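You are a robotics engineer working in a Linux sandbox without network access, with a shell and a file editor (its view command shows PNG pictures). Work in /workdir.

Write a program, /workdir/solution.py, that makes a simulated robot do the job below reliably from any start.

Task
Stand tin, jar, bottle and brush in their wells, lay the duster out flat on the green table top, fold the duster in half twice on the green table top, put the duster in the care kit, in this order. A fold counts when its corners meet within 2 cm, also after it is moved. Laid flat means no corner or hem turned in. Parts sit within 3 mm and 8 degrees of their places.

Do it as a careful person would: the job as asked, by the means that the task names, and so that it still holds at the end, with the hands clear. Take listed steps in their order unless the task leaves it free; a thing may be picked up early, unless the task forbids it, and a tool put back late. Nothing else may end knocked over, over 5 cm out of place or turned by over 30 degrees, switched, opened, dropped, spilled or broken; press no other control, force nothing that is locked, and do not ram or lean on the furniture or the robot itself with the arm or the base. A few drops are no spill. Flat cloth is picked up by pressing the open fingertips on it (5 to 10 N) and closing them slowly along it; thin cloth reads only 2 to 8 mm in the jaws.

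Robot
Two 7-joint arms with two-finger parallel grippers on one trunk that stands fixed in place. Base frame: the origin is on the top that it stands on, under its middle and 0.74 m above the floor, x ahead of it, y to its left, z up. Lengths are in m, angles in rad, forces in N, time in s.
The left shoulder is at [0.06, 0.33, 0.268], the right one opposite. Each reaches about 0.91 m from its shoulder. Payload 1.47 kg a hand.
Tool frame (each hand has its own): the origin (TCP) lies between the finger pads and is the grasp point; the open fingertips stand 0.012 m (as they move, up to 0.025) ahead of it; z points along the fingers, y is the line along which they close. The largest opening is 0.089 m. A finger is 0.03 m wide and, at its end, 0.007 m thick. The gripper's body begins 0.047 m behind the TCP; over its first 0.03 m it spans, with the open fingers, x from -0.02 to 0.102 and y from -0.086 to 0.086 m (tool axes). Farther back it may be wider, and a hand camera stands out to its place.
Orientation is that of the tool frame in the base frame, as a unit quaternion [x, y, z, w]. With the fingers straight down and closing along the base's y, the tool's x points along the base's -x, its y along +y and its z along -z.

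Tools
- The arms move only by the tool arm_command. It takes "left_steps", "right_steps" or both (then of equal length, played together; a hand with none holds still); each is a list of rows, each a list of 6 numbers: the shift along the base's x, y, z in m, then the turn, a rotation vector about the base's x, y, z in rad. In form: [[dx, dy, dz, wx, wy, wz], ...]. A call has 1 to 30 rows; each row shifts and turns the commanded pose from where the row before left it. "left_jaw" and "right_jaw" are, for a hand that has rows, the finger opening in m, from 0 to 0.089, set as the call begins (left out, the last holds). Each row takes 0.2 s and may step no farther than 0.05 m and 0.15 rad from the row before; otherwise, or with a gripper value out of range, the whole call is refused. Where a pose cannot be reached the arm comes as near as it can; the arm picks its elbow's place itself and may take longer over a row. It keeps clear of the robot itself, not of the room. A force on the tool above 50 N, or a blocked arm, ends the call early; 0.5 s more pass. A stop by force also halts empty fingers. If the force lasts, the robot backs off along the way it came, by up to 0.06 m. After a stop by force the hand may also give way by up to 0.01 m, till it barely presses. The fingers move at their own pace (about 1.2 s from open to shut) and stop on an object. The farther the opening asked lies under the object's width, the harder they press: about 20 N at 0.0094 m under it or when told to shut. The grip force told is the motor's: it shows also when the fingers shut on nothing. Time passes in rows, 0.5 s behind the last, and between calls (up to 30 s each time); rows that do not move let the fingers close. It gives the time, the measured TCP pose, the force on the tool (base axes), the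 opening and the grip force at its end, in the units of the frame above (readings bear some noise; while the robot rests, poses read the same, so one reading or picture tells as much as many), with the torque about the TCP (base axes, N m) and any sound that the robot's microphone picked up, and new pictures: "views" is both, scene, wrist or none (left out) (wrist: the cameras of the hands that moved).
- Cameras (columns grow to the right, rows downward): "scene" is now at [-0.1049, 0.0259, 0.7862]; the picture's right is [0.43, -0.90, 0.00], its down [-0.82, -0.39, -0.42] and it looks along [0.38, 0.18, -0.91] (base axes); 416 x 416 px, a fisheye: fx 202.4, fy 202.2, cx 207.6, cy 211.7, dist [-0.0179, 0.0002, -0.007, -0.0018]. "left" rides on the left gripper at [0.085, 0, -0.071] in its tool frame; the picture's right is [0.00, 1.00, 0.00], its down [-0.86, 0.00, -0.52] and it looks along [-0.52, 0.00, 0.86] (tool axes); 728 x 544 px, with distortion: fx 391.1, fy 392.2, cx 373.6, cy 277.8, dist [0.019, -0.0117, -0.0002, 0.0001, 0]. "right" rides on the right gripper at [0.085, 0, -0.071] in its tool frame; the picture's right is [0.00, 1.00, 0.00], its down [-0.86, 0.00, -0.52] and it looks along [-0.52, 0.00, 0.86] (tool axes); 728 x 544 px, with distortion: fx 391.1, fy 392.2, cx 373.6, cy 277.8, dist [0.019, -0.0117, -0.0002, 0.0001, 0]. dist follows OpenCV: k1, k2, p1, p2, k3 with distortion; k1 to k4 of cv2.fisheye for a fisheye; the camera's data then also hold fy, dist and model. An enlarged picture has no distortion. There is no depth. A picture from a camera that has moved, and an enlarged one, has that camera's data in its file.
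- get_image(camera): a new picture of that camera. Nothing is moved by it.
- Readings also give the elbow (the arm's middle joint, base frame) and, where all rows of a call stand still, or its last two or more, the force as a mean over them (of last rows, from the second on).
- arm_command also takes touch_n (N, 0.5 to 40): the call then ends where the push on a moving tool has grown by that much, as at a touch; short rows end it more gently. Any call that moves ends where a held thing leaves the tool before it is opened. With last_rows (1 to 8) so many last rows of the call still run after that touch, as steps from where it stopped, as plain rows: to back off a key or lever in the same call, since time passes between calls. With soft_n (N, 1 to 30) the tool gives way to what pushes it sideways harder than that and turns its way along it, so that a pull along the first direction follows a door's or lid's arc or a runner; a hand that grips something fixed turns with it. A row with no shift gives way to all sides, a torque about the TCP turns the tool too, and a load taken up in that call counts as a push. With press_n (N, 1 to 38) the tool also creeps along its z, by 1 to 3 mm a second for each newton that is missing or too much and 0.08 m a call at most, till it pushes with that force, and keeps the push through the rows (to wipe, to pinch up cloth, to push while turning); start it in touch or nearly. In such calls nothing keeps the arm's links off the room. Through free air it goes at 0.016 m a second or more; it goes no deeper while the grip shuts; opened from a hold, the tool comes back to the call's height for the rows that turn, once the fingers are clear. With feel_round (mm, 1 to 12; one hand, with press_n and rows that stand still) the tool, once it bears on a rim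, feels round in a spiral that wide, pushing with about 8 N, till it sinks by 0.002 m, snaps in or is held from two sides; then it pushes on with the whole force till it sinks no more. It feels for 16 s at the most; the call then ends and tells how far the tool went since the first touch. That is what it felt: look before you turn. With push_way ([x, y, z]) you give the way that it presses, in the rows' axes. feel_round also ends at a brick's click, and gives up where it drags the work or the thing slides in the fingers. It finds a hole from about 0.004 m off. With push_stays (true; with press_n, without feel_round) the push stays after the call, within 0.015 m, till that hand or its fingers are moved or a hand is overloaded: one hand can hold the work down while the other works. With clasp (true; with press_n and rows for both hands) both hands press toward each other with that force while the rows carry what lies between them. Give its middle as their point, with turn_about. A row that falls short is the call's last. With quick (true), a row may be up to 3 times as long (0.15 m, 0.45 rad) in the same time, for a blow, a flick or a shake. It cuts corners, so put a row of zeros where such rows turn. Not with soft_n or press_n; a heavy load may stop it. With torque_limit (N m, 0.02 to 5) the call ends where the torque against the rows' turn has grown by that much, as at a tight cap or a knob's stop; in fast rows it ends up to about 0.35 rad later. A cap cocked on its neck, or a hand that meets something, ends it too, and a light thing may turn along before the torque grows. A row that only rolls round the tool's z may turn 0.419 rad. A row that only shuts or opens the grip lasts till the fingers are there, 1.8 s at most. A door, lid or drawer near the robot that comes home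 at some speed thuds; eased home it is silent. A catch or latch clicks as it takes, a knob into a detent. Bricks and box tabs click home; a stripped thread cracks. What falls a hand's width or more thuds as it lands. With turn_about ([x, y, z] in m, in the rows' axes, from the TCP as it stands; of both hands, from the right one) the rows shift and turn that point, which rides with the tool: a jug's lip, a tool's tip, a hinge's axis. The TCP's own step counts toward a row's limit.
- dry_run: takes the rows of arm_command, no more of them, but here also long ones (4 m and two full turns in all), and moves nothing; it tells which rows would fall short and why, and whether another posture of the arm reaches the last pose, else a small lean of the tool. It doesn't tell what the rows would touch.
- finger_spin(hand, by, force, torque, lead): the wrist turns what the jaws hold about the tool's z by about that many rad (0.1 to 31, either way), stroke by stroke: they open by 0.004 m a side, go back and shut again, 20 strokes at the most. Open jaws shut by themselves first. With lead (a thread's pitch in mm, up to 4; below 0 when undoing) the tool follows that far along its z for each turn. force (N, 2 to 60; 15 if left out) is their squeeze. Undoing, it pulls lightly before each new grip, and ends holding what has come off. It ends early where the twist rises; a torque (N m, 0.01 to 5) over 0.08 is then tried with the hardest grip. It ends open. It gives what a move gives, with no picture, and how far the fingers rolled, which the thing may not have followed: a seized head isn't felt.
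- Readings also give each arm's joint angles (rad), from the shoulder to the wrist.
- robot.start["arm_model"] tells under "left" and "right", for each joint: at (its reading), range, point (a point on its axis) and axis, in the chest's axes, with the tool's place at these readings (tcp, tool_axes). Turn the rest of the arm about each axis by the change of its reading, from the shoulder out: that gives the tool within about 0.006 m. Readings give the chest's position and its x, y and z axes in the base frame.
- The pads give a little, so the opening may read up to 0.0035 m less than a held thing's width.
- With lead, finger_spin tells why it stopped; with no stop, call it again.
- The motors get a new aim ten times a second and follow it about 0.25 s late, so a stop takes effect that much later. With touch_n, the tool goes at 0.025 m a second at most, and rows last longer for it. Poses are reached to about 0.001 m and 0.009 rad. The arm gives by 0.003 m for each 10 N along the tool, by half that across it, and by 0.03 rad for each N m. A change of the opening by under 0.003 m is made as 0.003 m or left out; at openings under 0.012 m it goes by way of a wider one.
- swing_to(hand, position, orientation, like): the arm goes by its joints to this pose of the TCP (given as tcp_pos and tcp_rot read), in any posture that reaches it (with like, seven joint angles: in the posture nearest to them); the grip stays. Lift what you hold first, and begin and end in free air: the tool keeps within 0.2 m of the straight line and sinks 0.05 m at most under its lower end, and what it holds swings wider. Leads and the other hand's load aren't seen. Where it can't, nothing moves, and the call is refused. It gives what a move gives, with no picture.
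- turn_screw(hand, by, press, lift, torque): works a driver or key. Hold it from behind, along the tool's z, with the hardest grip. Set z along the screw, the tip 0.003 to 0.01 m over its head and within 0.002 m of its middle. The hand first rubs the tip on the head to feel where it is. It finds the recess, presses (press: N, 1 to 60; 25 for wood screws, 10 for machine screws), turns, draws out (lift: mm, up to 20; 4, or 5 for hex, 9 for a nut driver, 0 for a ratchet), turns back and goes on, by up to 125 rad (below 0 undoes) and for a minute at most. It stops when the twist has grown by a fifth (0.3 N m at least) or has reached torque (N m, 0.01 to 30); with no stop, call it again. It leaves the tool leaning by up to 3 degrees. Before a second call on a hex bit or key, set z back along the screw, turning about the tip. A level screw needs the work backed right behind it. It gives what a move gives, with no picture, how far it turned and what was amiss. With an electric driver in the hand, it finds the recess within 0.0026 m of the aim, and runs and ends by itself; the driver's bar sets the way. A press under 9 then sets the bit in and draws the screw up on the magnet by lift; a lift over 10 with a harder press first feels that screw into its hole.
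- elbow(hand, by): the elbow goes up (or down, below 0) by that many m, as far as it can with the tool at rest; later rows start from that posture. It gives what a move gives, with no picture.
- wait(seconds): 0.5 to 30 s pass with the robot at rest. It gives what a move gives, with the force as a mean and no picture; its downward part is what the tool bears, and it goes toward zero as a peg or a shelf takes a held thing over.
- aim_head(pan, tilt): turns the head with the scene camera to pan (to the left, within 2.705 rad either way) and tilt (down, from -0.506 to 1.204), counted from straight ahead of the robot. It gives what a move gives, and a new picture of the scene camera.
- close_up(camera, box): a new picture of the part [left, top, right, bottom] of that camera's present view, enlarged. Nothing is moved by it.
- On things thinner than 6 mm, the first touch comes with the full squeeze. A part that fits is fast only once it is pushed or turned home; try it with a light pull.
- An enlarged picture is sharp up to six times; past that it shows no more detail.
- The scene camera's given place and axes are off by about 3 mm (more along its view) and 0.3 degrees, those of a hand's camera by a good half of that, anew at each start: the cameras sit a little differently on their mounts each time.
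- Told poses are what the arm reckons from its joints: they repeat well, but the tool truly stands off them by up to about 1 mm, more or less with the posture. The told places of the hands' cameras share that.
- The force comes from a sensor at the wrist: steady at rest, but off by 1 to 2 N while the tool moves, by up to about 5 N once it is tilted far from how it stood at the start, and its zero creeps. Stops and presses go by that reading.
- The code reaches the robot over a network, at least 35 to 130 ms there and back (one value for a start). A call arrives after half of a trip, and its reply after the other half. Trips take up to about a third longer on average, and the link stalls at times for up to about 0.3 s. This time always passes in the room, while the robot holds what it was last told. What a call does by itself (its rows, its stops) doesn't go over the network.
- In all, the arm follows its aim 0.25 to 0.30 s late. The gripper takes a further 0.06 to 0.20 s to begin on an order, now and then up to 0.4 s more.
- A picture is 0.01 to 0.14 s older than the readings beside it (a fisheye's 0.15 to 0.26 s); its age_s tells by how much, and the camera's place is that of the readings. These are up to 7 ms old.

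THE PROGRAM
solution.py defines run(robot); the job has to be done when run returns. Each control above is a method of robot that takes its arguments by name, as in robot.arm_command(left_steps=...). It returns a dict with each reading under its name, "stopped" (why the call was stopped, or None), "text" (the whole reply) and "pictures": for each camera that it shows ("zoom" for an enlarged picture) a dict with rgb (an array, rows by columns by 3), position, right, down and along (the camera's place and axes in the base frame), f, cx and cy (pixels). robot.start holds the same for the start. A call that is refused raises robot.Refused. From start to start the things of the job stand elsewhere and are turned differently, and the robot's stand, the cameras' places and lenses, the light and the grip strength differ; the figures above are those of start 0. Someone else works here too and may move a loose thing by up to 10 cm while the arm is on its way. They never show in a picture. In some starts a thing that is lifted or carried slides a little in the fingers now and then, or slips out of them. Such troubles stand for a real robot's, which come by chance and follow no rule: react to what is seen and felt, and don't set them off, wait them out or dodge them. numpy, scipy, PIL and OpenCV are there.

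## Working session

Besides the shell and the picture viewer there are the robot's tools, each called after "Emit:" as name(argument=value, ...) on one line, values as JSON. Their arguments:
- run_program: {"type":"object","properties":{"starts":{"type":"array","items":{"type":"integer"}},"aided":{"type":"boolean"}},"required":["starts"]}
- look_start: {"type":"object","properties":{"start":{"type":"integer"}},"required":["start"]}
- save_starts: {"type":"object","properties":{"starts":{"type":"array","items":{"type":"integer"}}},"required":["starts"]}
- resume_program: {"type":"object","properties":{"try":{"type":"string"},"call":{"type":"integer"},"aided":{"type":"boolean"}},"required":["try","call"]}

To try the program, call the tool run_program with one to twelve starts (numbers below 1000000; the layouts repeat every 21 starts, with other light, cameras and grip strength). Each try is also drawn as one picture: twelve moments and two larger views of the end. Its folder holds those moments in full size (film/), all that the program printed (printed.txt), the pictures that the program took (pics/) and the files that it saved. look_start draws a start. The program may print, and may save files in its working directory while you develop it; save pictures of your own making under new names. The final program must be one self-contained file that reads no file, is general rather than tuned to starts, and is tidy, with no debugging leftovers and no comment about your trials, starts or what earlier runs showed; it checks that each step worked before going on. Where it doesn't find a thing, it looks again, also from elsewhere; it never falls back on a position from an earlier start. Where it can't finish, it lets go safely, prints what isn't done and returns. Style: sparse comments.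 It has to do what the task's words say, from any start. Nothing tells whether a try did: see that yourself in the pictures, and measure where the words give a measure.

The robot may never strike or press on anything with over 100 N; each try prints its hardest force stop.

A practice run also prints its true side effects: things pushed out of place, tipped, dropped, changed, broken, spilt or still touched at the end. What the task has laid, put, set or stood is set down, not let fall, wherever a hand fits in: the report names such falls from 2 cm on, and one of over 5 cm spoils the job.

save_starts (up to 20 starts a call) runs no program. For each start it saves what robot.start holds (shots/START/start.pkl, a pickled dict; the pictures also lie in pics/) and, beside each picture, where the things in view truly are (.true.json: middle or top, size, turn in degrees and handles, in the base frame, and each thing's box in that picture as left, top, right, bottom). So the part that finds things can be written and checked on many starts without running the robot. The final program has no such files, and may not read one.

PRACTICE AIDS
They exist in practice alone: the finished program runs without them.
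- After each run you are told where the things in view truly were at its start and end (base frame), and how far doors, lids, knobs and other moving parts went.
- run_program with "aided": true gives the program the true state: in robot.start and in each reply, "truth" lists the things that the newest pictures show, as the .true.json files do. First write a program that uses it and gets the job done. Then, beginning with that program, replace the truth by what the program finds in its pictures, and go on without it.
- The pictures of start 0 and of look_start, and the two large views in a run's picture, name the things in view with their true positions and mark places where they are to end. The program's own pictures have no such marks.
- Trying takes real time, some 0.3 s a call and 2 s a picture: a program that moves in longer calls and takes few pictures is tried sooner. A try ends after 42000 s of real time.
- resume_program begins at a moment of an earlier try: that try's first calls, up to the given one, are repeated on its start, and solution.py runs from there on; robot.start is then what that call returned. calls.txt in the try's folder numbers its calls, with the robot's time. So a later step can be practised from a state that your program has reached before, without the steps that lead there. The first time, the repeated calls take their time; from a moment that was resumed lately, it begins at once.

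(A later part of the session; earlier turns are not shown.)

```bash
cd /workdir; cat src/40_view.py src/45_models.py src/50_lookout.py
```

```text
# ---------------------------------------------------------------- pictures

TABLE_GREEN = np.float32([112, 140, 117])
# Bands of log(red / green), log(blue / green) and brightness, once the table has been given its true colour.
COLOURS = {
    "table": ((-0.40, -0.11), (-0.36, -0.03), (45, 230)),
    "cream": ((0.00, 0.18), (-0.42, -0.11), (50, 330)),
    "well": ((0.00, 0.40), (-0.70, -0.10), (15, 200)),
    "leather": ((0.18, 1.00), (-0.50, 0.00), (10, 150)),
    "label": ((-0.07, 0.09), (-0.17, 0.02), (150, 330)),
    "white": ((-0.11, 0.09), (-0.20, 0.08), (90, 330)),
    "black": ((-0.15, 0.15), (-0.20, 0.20), (-20, 145)),
    "yellow": ((-0.04, 0.24), (-1.60, -0.36), (105, 330)),
    "amber": ((0.35, 1.50), (-2.00, -0.40), (15, 125)),
    "band": ((-1.60, -0.30), (-0.70, -0.10), (15, 150)),
    "wood": ((0.095, 0.30), (-0.50, -0.18), (100, 330)),
    "tan": ((-0.04, 0.30), (-0.50, -0.07), (70, 330)),
    "orange": ((0.24, 1.20), (-2.50, -0.52), (30, 330)),
    "warm": ((0.08, 1.20), (-2.50, 0.00), (30, 330)),
}


def within(value, band, soft):
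    return np.clip(np.minimum(value - band[0], band[1] - value) / soft + 0.5, 0, 1)


class View:
    def __init__(self, picture, mount=np.zeros(6)):
        axes = Rotation.from_matrix(np.array([picture[k] for k in ("right", "down", "along")]).T).as_matrix()
        self.eye, self.axes = picture["position"] + axes @ mount[:3], axes @ turned(mount[3:])
        self.focal = np.array([picture["f"], picture.get("fy", picture["f"])])
        self.centre = np.array([picture["cx"], picture["cy"]])
        self.dist, self.fisheye = picture.get("dist", np.zeros(5)), picture.get("model") == "fisheye"
        rgb = picture["rgb"].astype(np.float32) + 1
        green = (rgb[..., 1] > 1.1 * rgb[..., 0]) & (rgb[..., 1] > 1.04 * rgb[..., 2]) & (rgb[..., 1] > 70) \
            & (rgb[..., 1] < 1.5 * rgb[..., 0])
        self.gain = TABLE_GREEN / np.median(rgb[green], 0) if green.mean() > 0.01 else np.ones(3, np.float32)
        self.rgb = rgb * self.gain
        self.grey, self.red = self.rgb.mean(2), 3 * (self.rgb[..., 0] - self.rgb[..., 1])
        r, g, b = cv2.split(cv2.GaussianBlur(self.rgb, (0, 0), 0.7))
        self.tones = np.log(r / g), np.log(b / g), (r + g + b) / 3
        self.maps, self.clear = {"any": np.ones_like(self.grey)}, np.ones_like(self.grey)

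    def behind(self, spheres):
        """The same view, with what these spheres hide left out."""
        view, turns = copy.copy(self), np.linspace(0, 2 * np.pi, 12, endpoint=False)[:, None]
        view.clear = self.clear.copy()
        for sphere in spheres:
            way = sphere[:3] - self.eye
            if norm(way) > 1.2 * sphere[3] and way @ self.axes[:, 2] > 0.3 * norm(way):
                a = unit(np.cross(way, self.axes[:, 0] + 0.01))
                rim = sphere[:3] + 1.1 * sphere[3] * (np.cos(turns) * a + np.sin(turns) * np.cross(unit(way), a))
                cv2.fillConvexPoly(view.clear, self.project(rim).clip(-3000, 3000).round().astype(np.int32), 0.0)
        return view

    def colour(self, name):
        if name not in self.maps:
            if name.startswith("not "):
                self.maps[name] = 1 - self.colour(name[4:])
            else:
                bands = zip(self.tones, COLOURS[name], (0.05, 0.07, 30))
                self.maps[name] = np.prod([within(*band) for band in bands], 0)
        return self.maps[name]

    def project(self, points):
        c, k = (np.asarray(points, float) - self.eye) @ self.axes, self.dist
        if self.fisheye:
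            r = np.hypot(c[..., :1], c[..., 1:2]) + 1e-12
            t = np.minimum(np.arctan2(r, c[..., 2:]), 1.6)
            n = c[..., :2] / r * t * np.polyval([k[3], k[2], k[1], k[0], 1], t * t)
        else:
            n = c[..., :2] / np.maximum(c[..., 2:], 1e-4)
            r2 = np.minimum((n * n).sum(-1, keepdims=True), 2.5)
            tangential = np.array([k[3], k[2]])
            n = n * (np.polyval([k[4], k[1], k[0], 1], r2) + 2 * (n @ tangential)[..., None]) + r2 * tangential
        return n * self.focal + self.centre

    def pixels(self, image, uv, outside=0.0):
        shape = uv.shape[:-1]
        flat = np.clip(uv.reshape(-1, 2), -9, 9999).astype(np.float32)
        padded = np.resize(flat, (len(flat) // 512 + 1, 512, 2))
        values = cv2.remap(image, padded, None, cv2.INTER_LINEAR, borderValue=outside)
        return values.reshape((-1,) + image.shape[2:])[:len(flat)].reshape(shape + image.shape[2:])

    def sample(self, name, points):
        """How far the points have this colour, and how far they are in sight."""
        uv = self.project(points)
        seen = self.pixels(self.clear, uv)
        return self.pixels(self.colour(name), uv) * seen, seen


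class Edge:
    """A line on a thing, with the way to its brighter (or redder) side and the colours on either side."""

    def __init__(self, points, toward, bright, dark, shown=True, red=False):
        keep = np.broadcast_to(shown, len(points))
        self.points, self.along = points[keep], unit(np.gradient(points, axis=0))[keep]
        self.toward = np.broadcast_to(toward, points.shape)[keep]
        self.bright, self.dark, self.red = bright, dark, red

    def seek(self, view, p, R, reach):
        """Model points in sight, their normals in the picture, where the edge lies and whether it was found."""
        world = self.points @ R.T + p
        uv = view.project(world)
        along = unit(view.project(world + 1e-4 * self.along @ R.T) - uv)
        normal = perp(along)
        normal *= np.sign(((view.project(world + 1e-4 * self.toward @ R.T) - uv) * normal).sum(1))[:, None]
        offsets = np.arange(-reach - 4, reach + 4.1, 0.5)
        across = uv[:, None] + offsets[:, None] * normal[:, None]
        clear = view.pixels(view.clear, across)[:, np.abs(offsets) <= 4].min(1) > 0.99
        profile = sum(view.pixels(view.red if self.red else view.grey, across + k * along[:, None]) for k in (-1.5, 0, 1.5)) / 3
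        stroke = self.dark == "stroke"
        slope = ndimage.gaussian_filter1d(profile, 2.0, axis=1, order=1 + stroke, mode="nearest") * (1 + 3 * stroke)
        probe = int(np.clip(0.004 * view.focal[0] / norm(world[0] - view.eye), 4, 6))
        score = np.sqrt(np.maximum(slope, 0)) * np.roll(view.pixels(view.colour(self.bright), across), -probe, 1)
        score *= np.roll(view.pixels(view.colour(self.bright if stroke else self.dark), across), probe, 1)
        score *= (slope >= np.roll(slope, 1, 1)) & (slope >= np.roll(slope, -1, 1)) & (np.abs(offsets) <= reach)
        best = (score * (1 - 0.4 * np.abs(offsets) / reach)).argmax(1).clip(1, len(offsets) - 2)
        rows = np.arange(len(uv))
        a, b, c = (slope[rows, best + k] for k in (-1, 0, 1))
        offset = offsets[best] + 0.25 * np.clip((a - c) / (a - 2 * b + c - 1e-9), -1, 1)
        found = (score[rows, best] > 0.6) & (b > 0.8)
        return [v[clear] for v in (self.points, normal, uv + offset[:, None] * normal, found)]


def fit_edges(view, model, p, R, spread, reaches=(14, 6, 3), axes=np.eye(3)):
    """Refine a pose by a model's edges. Gives the pose, the share of edge points in sight that agree, their count."""
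    def pose(x):
        return p + axes @ x[:3], turned(axes @ x[3:]) @ R

    def misses(x):
        q, S = pose(x)
        return ((view.project(points[found] @ S.T + q) - targets[found]) * normals[found]).sum(1)

    x, spread = np.zeros(6), np.asarray(spread, float)
    for reach in reaches:
        q, S = pose(x)
        parts = [edge.seek(view, q, S, reach) for edge in model((view.eye - q) @ S) if len(edge.points)]
        points, normals, targets, found = (np.concatenate(part) for part in zip(*parts))
        if found.sum() < 8:
            return p, R, 0.0, 0
        for _ in range(6):
            miss = misses(x)
            J = np.array([(misses(x + 1e-6 * e) - miss) / 1e-6 for e in np.eye(6)]).T
            weight = 1 / (miss ** 2 + (reach / 5) ** 2)
            x = x - np.linalg.solve(J.T * weight @ J + np.diag(spread ** -2), J.T * weight @ miss + x / spread ** 2)
    agree = int((np.abs(misses(x)) < 1.5).sum())
    return *pose(x), agree / len(found), agree


def plan_grid(centre, half, cell):
    steps = [np.arange(-round(h / cell), round(h / cell) + 1) * cell for h in np.broadcast_to(half, 2)]
    return np.stack(np.meshgrid(*steps, indexing="ij"), -1) + centre


def match(view, patches, size, yaws, grid, base=0.0, count=3):
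    """The best places (score, x, y, yaw) for a pattern of patches, each given as (height, colour, outline test)."""
    cell = grid[1, 0, 0] - grid[0, 0, 0]
    offsets, score = plan_grid(0.0, size, cell), np.ones((len(yaws),) + grid.shape[:2], np.float32)
    for z, colour, covers in patches:
        hits, seen = view.sample(colour, at(grid, base + z))
        for k, yaw in enumerate(yaws):
            kernel = covers(local(offsets, np.array([0, 0, yaw]))).astype(np.float32)
            hit, shown = (cv2.filter2D(m, -1, kernel / kernel.sum(), borderType=cv2.BORDER_CONSTANT) for m in (hits, seen))
            score[k] *= np.maximum(hit, 0) / np.maximum(shown, 0.6)
    best, places = score.max(0), []
    for _ in range(count):
        i = np.unravel_index(best.argmax(), best.shape)
        places.append((float(best[i]), np.r_[grid[i], yaws[score[:, i[0], i[1]].argmax()]]))
        best[np.linalg.norm(grid - grid[i], axis=-1) < 0.025] = 0
    return places


# ---------------------------------------------------------------- the things, each in its own frame

def ring(radius, z, count=60):
    out = at(heading(np.linspace(0, 2 * np.pi, count, endpoint=False)).T, 0.0)
    return radius * out + z * UP, out


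def rounded_box(half, corner, z, spacing=0.002):
    centres = (np.array(half) - corner) * np.array([[1, 1], [-1, 1], [-1, -1], [1, -1]])
    points, normals = [], []
    for k, (centre, following) in enumerate(zip(centres, np.roll(centres, -1, 0))):
        out = heading((k + np.linspace(0, 1, 7)) * np.pi / 2).T
        run = np.linspace(centre, following, int(norm(centre - following) / spacing) + 2)[1:-1]
        points += [centre + corner * out, run + corner * out[-1]]
        normals += [out, np.tile(out[-1], (len(run), 1))]
    return at(np.vstack(points), z), at(np.vstack(normals), 0.0)


def facing(points, normals, eye, least=0.2):
    return (unit(at(eye - points, 0.0)) * normals).sum(1) > least


def annulus(inner, outer):
    return lambda p: np.abs(np.linalg.norm(p, axis=-1) - (inner + outer) / 2) <= (outer - inner) / 2


def box(half, centre=0.0):
    return lambda p: (np.abs(p - centre) <= half).all(-1)


def frame(half, width):
    return lambda p: box(np.add(half, width))(p) & ~box(half)(p)


def tin_edges(eye):
    return [Edge(*ring(0.0205, 0.02835), "label", "stroke")]


def jar_edges(eye):
    disc, out = ring(0.01715, 0.0423)
    edges = [Edge(disc, -out, "yellow", "not yellow")]
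    if norm(eye[:2]) > 0.35 * eye[2]:
        for radius, z, way in ((0.02035, 0.0299, -UP), (0.0205, 0.0018, UP)):
            points = ring(radius, z)[0]
            edges.append(Edge(points, way, "amber", "not amber", facing(points, out, eye, 0.5), red=True))
    return edges


def bottle_edges(eye):
    neck, out = ring(0.00937, 0.0679, 40)
    edges = [Edge(neck, -UP, "white", "black", facing(neck, out, eye))]
    if norm(eye[:2]) < 0.25 * eye[2]:
        shoulder, out = ring(0.017, 0.057)
        return edges + [Edge(shoulder, -out, "white", "not white")]
    for z, way in ((0.016, -UP), (0.0498, UP)):
        points, out = ring(0.01724, z)
        edges.append(Edge(points, way, "white", "band", facing(points, out, eye, 0.4)))
    for side in (-1, 1):
        out = at(heading(angle_of(eye) + side * np.arccos(0.00937 / max(norm(eye[:2]), 0.01))), 0.0)
        edges.append(Edge(0.00937 * out + np.linspace(0.07, 0.08, 6)[:, None] * UP, out, "not black", "black"))
    return edges


def brush_edges(eye):
    top, out = rounded_box((0.03755, 0.017), 0.0084, 0.0358)
    low = at(top, 0.0182)
    return [Edge(top, -out, "tan", "any", ~facing(top, out, eye, -0.05), red=True),
            Edge(low, UP - out, "tan", "not wood", facing(low, out, eye, 0.05))]


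class Item:
    def __init__(self, name, width, length, height, well, tip, edges, patches, bars):
        self.name, self.width, self.length, self.height = name, width, length, height
        self.well, self.tip, self.edges, self.patches = np.array(well), tip, edges, patches
        self.round, self.beads = width == length, beads(*bars)
        self.yaws = np.zeros(1) if self.round else np.arange(0, np.pi, np.pi / 18)

    def spheres(self, p, R):
        return np.c_[self.beads[:, :3] @ R.T + p, self.beads[:, 3]]


def hoop(radius, z, bead):
    return [(p, p, bead, 1) for p in ring(radius - bead, z, 10)[0]]


ITEMS = [
    Item("tin", 0.052, 0.052, 0.028, (-0.0865, -0.062), 0.017, tin_edges,
         [(0.028, "label", annulus(0, 0.022)), (0.028, "not label", annulus(0.029, 0.035))],
         hoop(0.026, 0.009, 0.009) + hoop(0.026, 0.02, 0.009) + [((0, 0, 0.014), (0, 0, 0.014), 0.014, 1)]),
    Item("jar", 0.041, 0.041, 0.042, (-0.0765, 0.064), 0.023, jar_edges,
         [(0.042, "yellow", annulus(0, 0.016)), (0.042, "not yellow", annulus(0.02, 0.026))],
         hoop(0.0205, 0.009, 0.009) + hoop(0.0205, 0.034, 0.009) + [((0, 0, 0.021), (0, 0, 0.021), 0.0205, 1)]),
    Item("bottle", 0.034, 0.034, 0.084, (-0.1225, 0.066), 0.033, bottle_edges,
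         [(0.083, "black", annulus(0, 0.007)), (0.061, "white", annulus(0.011, 0.0155)),
          (0.058, "not white", annulus(0.021, 0.027))],
         [((0, 0, 0.015), (0, 0, 0.051), 0.0175, 4), ((0, 0, 0.068), (0, 0, 0.076), 0.0105, 2)]),
    Item("brush", 0.034, 0.075, 0.036, (-0.0985, 0.001), 0.021, brush_edges,
         [(0.036, "wood", box((0.034, 0.014))), (0.03, "not wood", frame((0.042, 0.022), 0.008))],
         [((-0.029, y, z), (0.029, y, z), 0.0095, 6) for y in (-0.008, 0.008) for z in (0.009, 0.027)]),
]


def in_well(p, spare=0.0):
    return np.any([annulus(0, item.width / 2 + spare)(p - item.well) if item.round else
                   box((item.length / 2 + spare, item.width / 2 + spare), item.well)(p) for item in ITEMS], 0)


KIT_PATCHES = [(TRAY_FLOOR, "cream", box(TRAY_HALF - 0.012, TRAY)),
               (0.028, "leather", frame(KIT_HALF - 0.008, 0.009)),
               (0.028, "leather", box((0.004, 0.09), (-0.048, 0))),
               (INSERT_TOP, "cream", lambda p: box(INSERT_HALF - 0.004, INSERT)(p) & ~in_well(p, 0.002))]


def kit_edges(eye, filled=()):
    rim, out = rounded_box(KIT_HALF, 0.015, KIT_TOP - 0.0001, 0.004)
    foot, straight = at(rim - 0.0005 * out, 0.0), np.abs(out).max(1) > 0.999
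    edges = [Edge(rim, -out, "leather", "table", straight & ~facing(rim, out, eye, -0.03), red=True),
             Edge(foot, UP, "leather", "table", straight & facing(foot, out, eye, 0.03), red=True)]
    for item in (item for item in ITEMS if item.name not in filled):
        if item.round:
            (points, out), shown = ring(item.width / 2 + WELL_PLAY, INSERT_TOP, 48), True
        else:
            points, out = rounded_box(np.array([item.length, item.width]) / 2 + WELL_PLAY, 1e-4, INSERT_TOP, 0.003)
            shown = np.abs(out).max(1) > 0.999
        edges.append(Edge(points + at(item.well, 0.0), out, "cream", "well", shown))
    for centre, half, floor in ((INSERT, INSERT_HALF, INSERT_TOP), (TRAY, TRAY_HALF, TRAY_FLOOR)):
        corners = centre + half * np.array([[-1, -1], [1, -1], [1, 1], [-1, 1]])
        for start, end in zip(corners, np.roll(corners, -1, 0)):
            inward = perp(unit(end - start))
            points = np.linspace(start, end, int(norm(end - start) / 0.004))[2:-2]
            edges.append(Edge(at(points, floor if (eye[:2] - start) @ inward > 0 else KIT_TOP), at(inward, 0.0),
                              "cream", "leather"))
    return edges


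# ---------------------------------------------------------------- finding things

PARKED = {"left": ([0.36, 0.24, 0.33], down(0.0, 0.35)), "right": ([0.33, -0.385, 0.33], down(0.0, 0.35))}
OUTLOOKS = [("right", [0.33, -0.2, 0.42], down(0.0, 0.05)), ("right", [0.33, -0.2, 0.36], down(0.0, 0.6)),
            ("right", [0.27, -0.06, 0.33], down(0.6, 0.1)), ("right", [0.3, -0.36, 0.3], down(-0.2, -0.1)),
            ("left", [0.36, 0.2, 0.38], down(0.0, 0.1)), ("right", [0.45, -0.2, 0.3], down(1.2, 0.3)),
            ("right", [0.4, -0.25, 0.3], down(-1.2, 0.3))]


class Lookout(Rig):
    def __init__(self, robot):
        super().__init__(robot)
        self.poses, self.filled, self.mounts = {}, set(), {}
        self.cloth, self.green = np.zeros((0, 2)), False
        self.chance = np.random.default_rng(0)

    def view(self, reply, camera):
        view = View(reply["pictures"][camera], self.mounts.get(camera, np.zeros(6)))
        return view.behind(np.vstack([self.body(hand) for hand in HANDS] + [TRUNK]))

    def look(self, camera):
        return self.view(self.call("get_image", camera=camera), camera)

    def extend_table(self, view):
        grid = plan_grid([0.3, 0.0], 0.8, 0.005)
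        self.green = self.green | ndimage.binary_opening(view.sample("table", at(grid, 0.0))[0] > 0.7, iterations=3)
        labels = ndimage.label(ndimage.binary_dilation(self.green, iterations=10))[0] * self.green
        points = grid[self.green & (labels == np.bincount(labels[self.green], minlength=1).argmax())]
        if len(points) > 4000:
            self.table = np.percentile(points, [0.3, 99.7], axis=0).T.ravel()

    def find_edge(self, view):
        """Note where the green ends in a view from above, along the lines that nothing lies on."""
        xs = self.table[1] + np.arange(-0.04, 0.03, 0.0005)
        points = at(np.stack(np.meshgrid(xs, np.arange(-0.15, 0.45, 0.004)), -1), 0.0)
        (green, seen), cloth = view.sample("table", points), view.sample("orange", points)[0]
        free = (seen.min(1) > 0.99) & (cloth.max(1) < 0.5) & (green[:, :20].min(1) > 0.5) & (green[:, -10:].max(1) < 0.5)
        if free.sum() > 20 and view.eye[0] < self.table[1] - 0.03:
            self.edges.append(np.median(xs[(green[free] > 0.5).sum(1)]))

    def find_table(self):
        self.extend_table(self.view(self.state, "scene"))
        for pan in (0.0, 0.7, -0.7):
            if self.table is None:
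                self.extend_table(self.view(self.call("aim_head", pan=pan, tilt=1.15), "scene"))
        if self.table is None:
            raise GiveUp("the green table top is not in sight")

    def table_grid(self, cell):
        x0, x1, y0, y1 = self.table
        return plan_grid([(x0 + x1) / 2, (y0 + y1) / 2], [(x1 - x0) / 2 + 0.02, (y1 - y0) / 2 + 0.02], cell)

    def park(self, hand):
        return self.arrived(hand, *PARKED[hand], 0.02) or self.travel(hand, *PARKED[hand])

    def outlook(self, hand, p, R):
        parked = self.park(other(hand))
        if not self.travel(hand, p, R) or not parked:
            self.park(other(hand))
            self.travel(hand, p, R)
        return self.look(hand)

    def fit_kit(self, view):
        """The kit's pose as this view has it, or None; the known pose follows."""
        view = view.behind([s for spheres in self.things.values() for s in spheres])

        def guesses():
            if self.kit is not None:
                yield self.kit
            for _, place in match(view, KIT_PATCHES, 0.19, np.arange(90) * np.pi / 45, self.table_grid(0.004)):
                yield place

        best = None, None, 0.0, 0
        for guess in guesses():
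            fit = fit_edges(view, lambda eye: kit_edges(eye, self.filled), *upright(guess, guess[2]),
                            [0.01, 0.01, 0.005, 0.005, 0.005, 0.1], (16, 16, 8, 4, 3))
            if fit[2] > best[2] and (fit[2] > 0.6 and fit[3] > 45 or fit[2] > 0.5 and fit[3] > 120):
                best = fit
            if best[2] > 0.8:
                break
        p, R = best[:2]
        if p is None:
            return None
        self.kit = np.r_[p[:2], angle_of(R[:, 0])]
        for item in (item for item in ITEMS if item.name in self.filled):
            self.note(item, upright(placed(item.well, self.kit), self.kit[2], WELL_FLOOR))
        return p, R

    def calibrate(self, hand, spot):
        """Find how the hand's camera sits on its mount, from views of the kit with the wrist turned."""
        corners, sightings = at(INSERT / 2 + 0.1 * heading(np.arange(4) * np.pi / 2).T, INSERT_TOP), []
        for turn in (0.0, 1.4, -1.4):
            if self.travel(hand, at(spot, 0.19), down(self.arms[hand].bearing(spot) + turn)):
                view = self.look(hand)
                kit = self.fit_kit(view)
                if kit:
                    sightings.append((view, (corners @ kit[1].T + kit[0] - view.eye) @ view.axes))

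        def misses(x):
            seen = [view.eye + (x[:3] + c @ turned(x[3:6]).T) @ view.axes.T for view, c in sightings]
            return np.r_[(np.array(seen) - placed(corners, x[6:])).ravel() / 0.0004, x[:6] / 0.003]

        if sightings:
            fit = least_squares(misses, np.r_[np.zeros(6), self.kit])
            print('mount', (fit.x[:6] * 1000).round(1), len(sightings), np.abs(fit.fun[:-6]).max())
            if np.abs(fit.fun[:-6]).max() < 7:
                self.mounts[hand], self.kit = fit.x[:6], fit.x[6:]

    def note(self, item, pose):
        self.poses[item.name], self.things[item.name] = pose, item.spheres(*pose)

    def forget(self, item):
        self.poses.pop(item.name, None)
        self.things.pop(item.name, None)

    def find(self, view, item, grid):
        """Where the item stands upright in this view, on the table or in the kit; None if it is not seen."""
        best, pose = 0.0, None
        known = self.poses.get(item.name)
        places = match(view, item.patches, 0.06, item.yaws, grid, count=4)
        for score, place in places + ([(0.5, np.r_[known[0][:2], angle_of(known[1][:, 0])])] if known else []):
            if score < 0.2 or place[0] < 0.0:
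                continue
            base = 0.0
            if self.kit is not None and box(KIT_HALF)(local(place[:2], self.kit)):
                base = WELL_FLOOR if box(INSERT_HALF, INSERT)(local(place[:2], self.kit)) else TRAY_FLOOR
            ray = at(place, item.height) - view.eye
            guess = upright(place[:2] + ray[:2] * base / ray[2], place[2], base)
            p, R, share, count = fit_edges(view, item.edges, *guess, [0.005, 0.005, 0.003, 0.005, 0.005, 0.1], (10, 5, 3))
            if share > 0.6 and count >= 24 and share + 0.3 * score > best:
                best, pose = share + 0.3 * score, upright(p, angle_of(R[:, 0]), base)
        return pose

    def survey(self, wanted):
        """Look over the table till the kit and the wanted items are found."""
        missing = {item.name for item in wanted} | {"kit"}
        for number, outlook in enumerate(OUTLOOKS):
            view = self.outlook(*outlook)
            self.extend_table(view)
            if "kit" in missing and self.fit_kit(view):
                missing.remove("kit")
            for item in ITEMS:
                if item.name not in self.filled and (number == 0 or item.name in missing):
                    pose = self.find(view, item, self.table_grid(0.002))
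                    if pose:
                        self.note(item, pose)
                        missing.discard(item.name)
            if number == 0:
                grid = self.table_grid(0.01)
                self.cloth = grid[ndimage.binary_opening(view.sample("orange", at(grid, 0.015))[0] > 0.5, iterations=2)]
            if not missing:
                break
        return missing
```

```bash
cd /workdir; cat src/60_items.py src/65_outline.py
```

```text
# ---------------------------------------------------------------- standing the items in their wells

def grasp_pose(item, pose, yaw, pitch):
    R = down(yaw, pitch)
    tip = pose[0] + max(item.tip - 0.004 * abs(pitch), 0.016) * UP
    return tip - tip_length(item.width) * R[:, 2], R


def hover_over(item, grasp):
    return grasp[0] + max(0.075, item.height + 0.005) * UP, grasp[1]


def hidden(rig, item, grasp):
    """Whether another thing stands between the hand's camera and the item."""
    sight_line = beads((grasp[0] + grasp[1] @ LENS, rig.poses[item.name][0] + item.height * UP, 0.012, 8))
    return any(gap(sight_line, spheres) < 0 for name, spheres in rig.things.items() if name != item.name)


def grasps(rig, item, hand, pitch):
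    """Ways (yaw, opening) to take the item at this pitch, the roomiest first."""
    pose, found = rig.poses[item.name], []
    bearing = rig.arms[hand].bearing(pose[0])
    yaws = bearing + np.arange(-7, 8) * 0.3 if item.round else angle_of(pose[1][:, 0]) + np.array([0, np.pi])
    for yaw, spare in itertools.product(yaws, (0.022, 0.012)):
        grasp = grasp_pose(item, pose, yaw, pitch)
        for q in rig.postures(hand, *grasp, item.width + spare, ignore=item.name):
            if rig.trace(hand, q, line(grasp, hover_over(item, grasp)), item.width + spare, ignore=item.name):
                room = min(rig.room(hand, q, item.width + spare + 0.01, ignore=item.name), 0.004)
                cost = 0.001 * abs(wrap(yaw - bearing)) + 0.008 * hidden(rig, item, grasp) + rig.chance.uniform(0, 0.001)
                found.append((room + 0.5 * spare - cost, yaw, item.width + spare))
                break
    return [way[1:] for way in sorted(found, reverse=True)]


def follow_item(rig, item, hand, pose):
    p, R, share, _ = fit_edges(rig.look(hand), item.edges, *pose, [0.004, 0.004, 0.004, 0.005, 0.005, 0.05])
    return (p, R) if share > 0.45 else None


def take(rig, item, hand, yaw, pitch, jaw):
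    """Close the fingers on the item; gives its pose in the tool's frame."""
    def reachable(q):
        return rig.trace(hand, q, line(hover, grasp), jaw, ignore=item.name) is not None

    grasp = grasp_pose(item, rig.poses[item.name], yaw, pitch)
    hover = hover_over(item, grasp)
    if not rig.travel(hand, *hover, jaw, reachable):
        return None
    before, view = rig.poses[item.name], rig.look(hand)
    pose = rig.find(view, item, plan_grid(before[0][:2], 0.15, 0.002))
    if pose is None:
        raise Retry(f"the {item.name} is not where it was")
    turn = 0.0 if item.round else wrap(2 * (angle_of(pose[1][:, 0]) - yaw)) / 2
    if norm(pose[0] - before[0]) > 0.015 or abs(turn) > 0.2:
        raise Retry(f"the {item.name} has moved")
    rig.note(item, pose)
    grasp = grasp_pose(item, pose, yaw + turn, pitch)
    over = grasp[0] + (item.height - item.tip + 0.02) * UP
    rig.move(hand, over, grasp[1])
    stopped = rig.move(hand, *grasp, step=0.005, touch_n=5)["stopped"]
    if not stopped and not rig.arrived(hand, *grasp, 0.003):
        rig.move(hand, *hover, step=0.02)
        return None
    seen = follow_item(rig, item, hand, pose) or hidden(rig, item, grasp) and pose
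    if stopped or not seen or abs((seen[0] - rig.pose(hand)[0]) @ grasp[1][:, 1]) > 0.007:
        rig.move(hand, *hover, step=0.02)
        raise Retry(f"the {item.name} is not between the fingers")
    rig.set_jaws({hand: item.width - 0.01})
    if not holds(rig, item, hand):
        let_go(rig, item, hand, 0.02)
        raise Retry(f"the {item.name} is not gripped squarely")
    seen = follow_item(rig, item, hand, seen) or seen
    rig.forget(item)
    return compose(inverse(rig.pose(hand)), seen)


def holds(rig, item, hand):
    return -0.004 < rig.opening(hand) - item.width < 0.002 and rig.state[hand + "_finger_force"] > 5


def let_go(rig, item, hand, spare):
    rig.set_jaws({hand: min(0.089, max(item.width, rig.opening(hand)) + spare)})
    rig.shift(hand, (item.height - item.tip + 0.004) * UP, step=0.008)
    rig.shift(hand, max(0.135 - rig.pose(hand)[0][2], 0.03) * UP)


def carry_path(rig, item, hand, grip, goal, q=None, start=None):
    """A low way for the held item to a tool pose where it stands; the way ends above that pose."""
    start, q = (rig.pose(hand), rig.joints(hand)) if start is None else (start, q)
    foot, goal_foot = compose(start, grip)[0], compose(goal, grip)[0]
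    others = np.vstack([s for name, s in rig.things.items() if name != item.name] + [TRUNK])
    others = np.vstack([others, np.c_[at(rig.cloth, 0.03), np.full(len(rig.cloth), 0.02)]])
    ahead = at(goal[0] - start[0], 0.0)
    aside, opening = np.cross(UP, unit(ahead)), item.width + 0.004
    bends = [(0.5, 0.0)] + [(t, s * d) for d in (0.05, 0.1, 0.15) for t in (0.5, 0.85, 0.15, 1.15) for s in (-1, 1)]
    for height, long_way, (t, shift) in itertools.product((0.006, 0.038, 0.048, 0.064, 0.108), (False, True), bends):
        rise, end = start[0] + max(height - foot[2], 0) * UP, goal[0] + (height - goal_foot[2]) * UP
        level = line((rise, start[1]), (end, goal[1]), step=0.02, turn=0.1, long_way=long_way)
        level = line((rise, start[1]), (end, goal[1]), step=(norm(ahead) + 1e-3) / (len(level) + 14 * abs(shift) / 0.15),
                     turn=0.1, long_way=long_way)
        s = np.arange(1, len(level) + 1) / len(level)
        bend = (shift * aside + (t - 0.5) * ahead * (shift != 0)) * (4 * s * (1 - s))[:, None]
        level = [(p + b, R) for (p, R), b in zip(level, bend)]
        loads = [item.spheres(*compose(pose, grip)) for pose in level]
        if all(gap(load, others) > 0.005 and rig.ground(load + [0, 0, 0, 0.01]).max() < height - 0.003 for load in loads):
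            path = line(start, (rise, start[1]), step=0.012) + level
            postures = rig.trace(hand, q, path, opening, ignore=item.name)
            if postures and rig.trace(hand, postures[-1], line(level[-1], goal, step=0.02), opening, ignore=item.name):
                return path
    return None


def well_poses(rig, item, grip, hand):
    """Tool poses that stand the held item in its well, the roomiest first."""
    found, well = [], placed(item.well, rig.kit)
    tool = inverse(grip)
    for quarter in range(0, 4, 1 if item.round else 2):
        yaw = rig.kit[2] + quarter * np.pi / 2
        if item.round:
            yaw -= angle_of(perp(tool[1][:2, 1]))
        goal = compose(upright(well, yaw, WELL_FLOOR), tool)
        for q in rig.postures(hand, *goal, item.width + 0.004, ignore=item.name):
            fingers = hand_spheres(*goal, item.width + 0.004)
            room = min([gap(fingers, s) for name, s in rig.things.items() if name != item.name] + [0.012])
            across = abs(goal[1][:2, 1] @ heading(rig.kit[2]))
            turn = abs(wrap(angle_of(goal[1][:, 0]) - rig.arms[hand].bearing(well)))
            found.append((room + 0.01 * across * (item.name == "tin") - 0.001 * turn, goal))
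            break
    return [goal for _, goal in sorted(found, key=lambda entry: -entry[0])]


def free_poses(rig, item, grip, hand):
    """Tool poses that stand the held item on a free spot where the right hand can take it from above."""
    spots, here = rig.table_grid(0.02).reshape(-1, 2), compose(rig.pose(hand), grip)
    x0, x1, y0, y1 = rig.table
    taken = np.vstack([s[:, :2] for s in rig.things.values()] + [rig.cloth, TRUNK[:4, :2]])
    room = np.minimum(cdist(spots, taken).min(1), (np.abs(local(spots, rig.kit)) - KIT_HALF).max(1) + 0.01)
    reach = np.linalg.norm(spots - rig.arms["right"].shoulder[:2], axis=1)
    usable = (room > 0.045) & (reach > 0.25) & (reach < 0.5) & (spots[:, 0] > 0.13) & (spots[:, 0] < x1 - 0.05) \
        & (spots[:, 1] > y0 + 0.05)
    cost = np.linalg.norm(spots - here[0][:2], axis=1) - 6 * np.minimum(room, 0.08)
    arm, tool = rig.arms[hand], inverse(grip)
    for spot in spots[usable][np.argsort(cost[usable])][:12]:
        for offset in (0.0, 0.6, -0.6, 1.2, -1.2, 1.8, -1.8):
            goal = compose(upright(spot, arm.bearing(spot) + offset - angle_of(-perp(-tool[1][:2, 1]))), tool)
            if next(rig.postures(hand, *goal, item.width + 0.016), None) is not None:
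                yield goal


def carry(rig, item, hand, grip, goals):
    for goal in goals:
        path = carry_path(rig, item, hand, grip, goal)
        if path:
            rig.glide({hand: path})
            if not holds(rig, item, hand):
                rig.move(hand, at(rig.pose(hand)[0], 0.15), step=0.02)
                raise Retry(f"the {item.name} slipped from the fingers")
            return rig.arrived(hand, *path[-1])
    return False


def set_down(rig, item, hand):
    p = rig.pose(hand)[0]
    rig.move(hand, at(p, tip_length(item.width) + 0.004), step=0.003, touch_n=3)
    let_go(rig, item, hand, 0.014)


def sight(rig, item, hand, grip):
    """From one picture, the kit's pose and the held item's pose in the tool's frame, where it may have slid."""
    view, tool = rig.look(hand), rig.pose(hand)
    fit = fit_edges(view, item.edges, *compose(tool, grip), [0.001, 0.0004, 0.001, 0.004, 0.02, 0.002], (5, 3, 2), tool[1])
    if fit[2] < 0.8:
        for tilt, drop, aside in itertools.product((0.0, 0.15, -0.15), (0.0, 0.007), (0.0, 0.007, -0.007)):
            guess = compose(tool, compose((np.array([aside, 0, drop]), turned([0, tilt, 0])), grip))
            wide = fit_edges(view, item.edges, *guess, [0.005, 0.0005, 0.005, 0.004, 0.1, 0.002], (16, 8, 4, 2), tool[1])
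            if wide[2] > fit[2] + 0.1 and wide[3] > fit[3]:
                fit = wide
    if fit[2] > 0.5:
        grip = compose(inverse(tool), fit[:2])
    print('   share', round(fit[2], 2), fit[3], (grip[0] * 1000).round(1), 'err ')
    rig.things[item.name] = item.spheres(*compose(tool, grip))
    kit = rig.fit_kit(view)
    rig.forget(item)
    return kit, grip


def insert(rig, item, hand, grip):
    """Line the held item up with its well by sight and lower it in. False if the kit is not under the hand."""
    for nudge in [np.zeros(2)] * 2 + [0.0008 * heading(a) for a in (1.6, 4.7, 0, 3.1)]:
        for height in (0.033, 0.029, 0.027, 0.027, 0.027):
            kit, grip = sight(rig, item, hand, grip)
            if not holds(rig, item, hand):
                raise Retry(f"the {item.name} slipped from the fingers")
            if kit is None:
                return False
            foot, R = compose(inverse(kit), compose(rig.pose(hand), grip))
            print(item.name, 'err', ((foot - at(item.well, 0)) * 1000).round(2), 'lean', round(lean(R), 4), round(angle_of(R[:, 0]), 3))
            if norm(foot[:2] - item.well) > 0.012:
                return False
            yaw = angle_of(R[:, 0]) if item.round else np.pi * round(angle_of(R[:, 0]) / np.pi)
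            aim = compose(compose(kit, upright(item.well + nudge, yaw, height)), inverse(grip))
            if height < 0.028 and foot[2] < 0.03 and norm(foot[:2] - item.well - nudge) < 0.0005 and lean(R) < 0.015:
                break
            rig.move(hand, *aim, step=0.004)
        top = rig.pose(hand)[0][2]
        rig.move(hand, aim[0] - (height - WELL_FLOOR + 0.004) * UP, aim[1], step=0.002, touch_n=4)
        depth = compose(inverse(kit), compose(rig.pose(hand), grip))[0][2]
        print('depth', round(depth, 4), rig.force(hand))
        if depth < WELL_FLOOR + 0.0025:
            return True
        rig.move(hand, at(rig.pose(hand)[0], top + 0.007), step=0.004)
    return False


def seated(rig, item, view):
    """Whether this view shows the item down in its well, rather than on top of the insert."""
    def edges(eye):
        return [edge for edge in item.edges(eye) if (edge.points[:, 2] > INSERT_TOP - WELL_FLOOR).all()]

    rig.filled.add(item.name)
    rig.note(item, upright(placed(item.well, rig.kit), rig.kit[2], WELL_FLOOR))
    kit = rig.fit_kit(view)
    play = 0.0007 if kit else 0.002
    low, high = (fit_edges(view, edges, *compose(kit or upright(rig.kit, rig.kit[2]), upright(item.well, 0.0, z)),
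                           [play, play, play, 0.01, 0.01, 0.02], (6, 4, 3)) for z in (WELL_FLOOR, INSERT_TOP))
    if low[2] > max(0.5, high[2]) and lean(low[1]) < 0.08:
        return True
    rig.filled.remove(item.name)
    return False


def pick(rig, item):
    for hand, pitches in (("right", (0.0, -0.15, -0.3, -0.45, -0.6, 0.2)), ("left", (0.0, 0.25, -0.25, 0.5))):
        if hand == "left":
            rig.park("right")
        for pitch in pitches:
            for yaw, jaw in grasps(rig, item, hand, pitch)[:3]:
                taken = take(rig, item, hand, yaw, pitch, jaw)
                if taken:
                    print('took', item.name, hand, round(yaw, 2), pitch, round(jaw, 3))
                    return hand, pitch, taken
    raise Retry(f"no way to take the {item.name}")


def stand_once(rig, item):
    if rig.survey([item]):
        raise Retry(f"the {item.name} or the kit is not in sight")
    if norm(local(rig.poses[item.name][0], rig.kit) - item.well) < 0.006:
        over = placed(item.well + [0.03, 0], rig.kit)
        if seated(rig, item, rig.outlook("right", at(over, 0.17), down(rig.arms["right"].bearing(over)))):
            return True
    if "right" not in rig.mounts:
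        rig.calibrate("right", placed(INSERT / 2, rig.kit))
    hand, pitch, grip = pick(rig, item)
    try:
        for _ in range(3 if hand == "right" and abs(pitch) < 0.25 else 0):
            if not carry(rig, item, hand, grip, well_poses(rig, item, grip, hand)):
                break
            if insert(rig, item, hand, grip):
                let_go(rig, item, hand, 0.004)
                return seated(rig, item, rig.look(hand))
    finally:
        if holds(rig, item, hand):
            carry(rig, item, hand, grip, free_poses(rig, item, grip, hand))
            set_down(rig, item, hand)
    return False


def stand(rig, item):
    for _ in range(8):
        try:
            if stand_once(rig, item):
                return
        except Retry as trouble:
            print(trouble)
    raise GiveUp(f"the {item.name} is not in its well")


# ---------------------------------------------------------------- the duster's outline

SIDE, CELL = 0.289, 0.0015


class Corner:
    """A convex bend of the outline. Its quality tells how much it looks like one of the cloth's own corners."""

    def __init__(self, rim, index):
        def legs(near, far):
            steps = np.arange(int(near / CELL), int(far / CELL))
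            return [rim[(index + sign * steps) % len(rim)] for sign in (1, -1)]

        self.index, self.point = index, rim[index]
        near, far = ([unit(leg.mean(0) - self.point) for leg in legs(*span)] for span in ((0.008, 0.02), (0.03, 0.055)))
        self.angle, tip = (np.arccos(np.clip(a @ b, -1, 1)) for a, b in (far, near))
        self.inward = unit(perp(far[0] - far[1]))
        bent = max(abs(cross2(a, b)) for a, b in zip(near, far))
        square = np.interp(np.degrees(self.angle), [25, 60, 80, 98, 125, 160], [0.55, 0.6, 1.0, 1.0, 0.35, 0.1])
        self.quality = square * np.interp(tip - self.angle, [0.15, 0.7], [1.0, 0.7]) * np.interp(bent, [0.15, 0.5], [1.0, 0.8])


class Outline:
    def __init__(self, grid, mask):
        self.grid, self.mask, self.points = grid, mask, grid[mask]
        self.area, self.centre = mask.sum() * CELL ** 2, grid[mask].mean(0)
        self.depth = ndimage.distance_transform_edt(mask) * CELL
        rim = max(cv2.findContours(mask.astype(np.uint8), cv2.RETR_EXTERNAL, cv2.CHAIN_APPROX_NONE)[0], key=len)[:, 0]
        rim = ndimage.gaussian_filter1d(grid[rim[:, 1], rim[:, 0]], 0.8, axis=0, mode="wrap")
        rim = rim if cross2(rim, np.roll(rim, -1, 0)).sum() > 0 else rim[::-1]
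        run = np.r_[0, np.linalg.norm(np.diff(rim, axis=0), axis=1).cumsum()]
        self.rim = rim = np.stack([np.interp(np.arange(0, run[-1], CELL), run, v) for v in rim.T], -1)
        bend = sum(np.arctan2(cross2(a, b), (a * b).sum(1))
                   for a, b in ((rim - np.roll(rim, k, 0), np.roll(rim, -k, 0) - rim) for k in (6, 20))) / 2
        peaks = np.flatnonzero((bend == ndimage.maximum_filter1d(bend, 41, mode="wrap")) & (bend > 0.4))
        self.corners = [Corner(rim, index) for index in peaks]

    def inside(self, points):
        """How deep in the outline the points lie."""
        where = (np.asarray(points) - self.grid[0, 0]) / CELL
        return ndimage.map_coordinates(self.depth, np.moveaxis(np.atleast_2d(where), -1, 0), order=1)

    def waviness(self, a, b):
        """How far the rim between two corners strays from a straight line."""
        rim, count = np.roll(self.rim, -a.index, 0), (b.index - a.index) % len(self.rim)
        return min(np.abs(cross2(part - a.point, unit(b.point - a.point))).max() for part in (rim[:count + 1], rim[count:]))

    def chord(self, a, b):
        """The ends of the outline's chord on the line through two points."""
        points = a + np.arange(-0.2, 0.5, 0.001)[:, None] * unit(b - a)
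        inside = self.inside(points) > CELL / 2
        return points[inside][[0, -1]] if inside.any() else np.array([a, a])

    def quad(self):
        """The four points of the rim that reach farthest toward the corners of its box, counterclockwise."""
        yaw = np.radians(cv2.minAreaRect(self.rim.astype(np.float32))[2])
        return np.array([self.rim[(self.rim @ heading(yaw + (k + 0.5) * np.pi / 2)).argmax()] for k in range(4)])

    def size(self):
        """The sides of its box, the shorter first."""
        return np.sort(cv2.minAreaRect(self.rim.astype(np.float32))[1])

    def frame(self):
        """The points where the hems, drawn on straight, would meet."""
        quad, found = self.quad(), []
        for k, point in enumerate(quad):
            normals, offsets = [], []
            for step in (1, -1):
                along, way = unit(quad[(k + step) % 4] - point), self.rim - point
                hem = self.rim[(np.abs(way @ along - 0.075) < 0.045) & (np.abs(way @ perp(along)) < 0.03)]
                normals.append(np.linalg.svd(hem - hem.mean(0), full_matrices=False)[2][1] if len(hem) > 20 else perp(along))
                offsets.append(normals[-1] @ (hem.mean(0) if len(hem) > 20 else point))
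            found.append(np.linalg.lstsq(normals, offsets, rcond=None)[0])
        return np.array(found)

    def shortfalls(self):
        """How far the rim stays behind each of those points."""
        frame = self.frame()
        outs = unit(frame - self.centre)
        return (frame * outs).sum(1) - (self.rim @ outs.T).max(0)

    def widths(self):
        """From hem to hem, at several places along each pair of hems."""
        a, b, c, d = self.frame()
        return np.array([[norm(np.diff(self.chord(p + t * (q - p), s + t * (r - s)), axis=0)) for t in np.linspace(0.1, 0.9, 8)]
                         for p, q, r, s in ((a, b, c, d), (b, c, d, a))])


def sides_of(quad):
    return np.linalg.norm(np.roll(quad, -1, 0) - quad, axis=1)


def cloth_in(view, points, kit):
    """How far the points show cloth, with the pale sheen on its folds, and how far they are in sight."""
    (orange, seen), warm = view.sample("orange", points), view.sample("warm", points)[0]
    sheen = ndimage.binary_dilation(orange > 0.5, iterations=3) & ~box(KIT_HALF)(local(points, kit))
    return np.where(sheen, warm, orange), seen


def outline_in(views, grid, kit):
    """The cloth's outline from these views, or None, and the points of it that border on what is not in sight."""
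    hits, seen = np.zeros((2,) + grid.shape[:2], np.float32)
    for view in views:
        more, shown = cloth_in(view, at(grid, 0.003 + TRAY_FLOOR * box(KIT_HALF)(local(grid, kit))), kit)
        hits, seen = np.where((shown > 0.99) & (seen <= 0.99), more, hits), np.maximum(seen, shown)
    labels, count = ndimage.label(ndimage.binary_opening(hits > 0.5, iterations=1))
    if not count:
        return None, []
    mask = ndimage.binary_fill_holes(labels == 1 + np.bincount(labels.ravel())[1:].argmax())
    if mask.sum() * CELL ** 2 < 0.002:
        return None, []
    return Outline(grid, mask), grid[ndimage.binary_dilation(mask, iterations=3) & ~mask & (seen < 0.99)]


def view_from_above(rig, spot, height):
    """A picture with the spot in the gap between the fingers."""
    for hand, yaw in itertools.product(HANDS, (0.0, -0.4, 0.4, -0.8)):
        R = down(yaw, 0.42)
        p = at(spot, height) - R @ LENS
        if rig.park(other(hand)) and rig.travel(hand, p, R, 0.089):
            return rig.look(hand)
    return rig.outlook("left", *PARKED["left"])


def overlook(rig, height=0.46):
    """The duster's whole outline as it lies now."""
    x0, x1, y0, y1 = rig.table + [0, 0.08, 0, 0]
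    y0 = min(y0, rig.kit[1] - 0.2)
    grid = plan_grid([(x0 + x1) / 2, (y0 + y1) / 2], [(x1 - x0) / 2, (y1 - y0) / 2], CELL)
    spot = rig.cloth.mean(0) if len(rig.cloth) else np.array([0.35, 0.15])
    views, outline = [], None
    for elsewhere in ([0.35, 0.15], [0.35, -0.15], [0.25, 0.25], [0.45, 0.0]):
        views.append(view_from_above(rig, np.clip(spot, [0.3, -0.32], [0.5, 0.25]), height))
        rig.extend_table(views[-1])
        rig.find_edge(views[-1])
        rig.fit_kit(views[-1])
        outline, cut = outline_in(views, grid, rig.kit)
        if outline and len(cut) < 20:
            break
        spot, height = (np.array(elsewhere), 0.46) if outline is None else ((cut.mean(0) + outline.centre) / 2, height)
    if outline is None or len(cut) > 150:
        raise Retry("the duster is not in sight")
    rig.cloth = outline.points[::40]
    return outline


def measure(rig, height):
    """The outline as seen from straight above its middle."""
    before, outline = rig.cloth.mean(0) if len(rig.cloth) else np.zeros(2), overlook(rig, height)
    return outline if norm(outline.centre - before) < 0.025 else overlook(rig, height)


def check_unmoved(rig, hand, outline):
    """From a waiting hand's camera, see that no bare table shows inside the outline."""
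    covered = outline.points[outline.depth[outline.mask] > 0.007]
    if (rig.look(hand).sample("table", at(covered, 0.0))[0] > 0.5).sum() * CELL ** 2 > 0.0003:
        raise Retry("the duster has moved")
```

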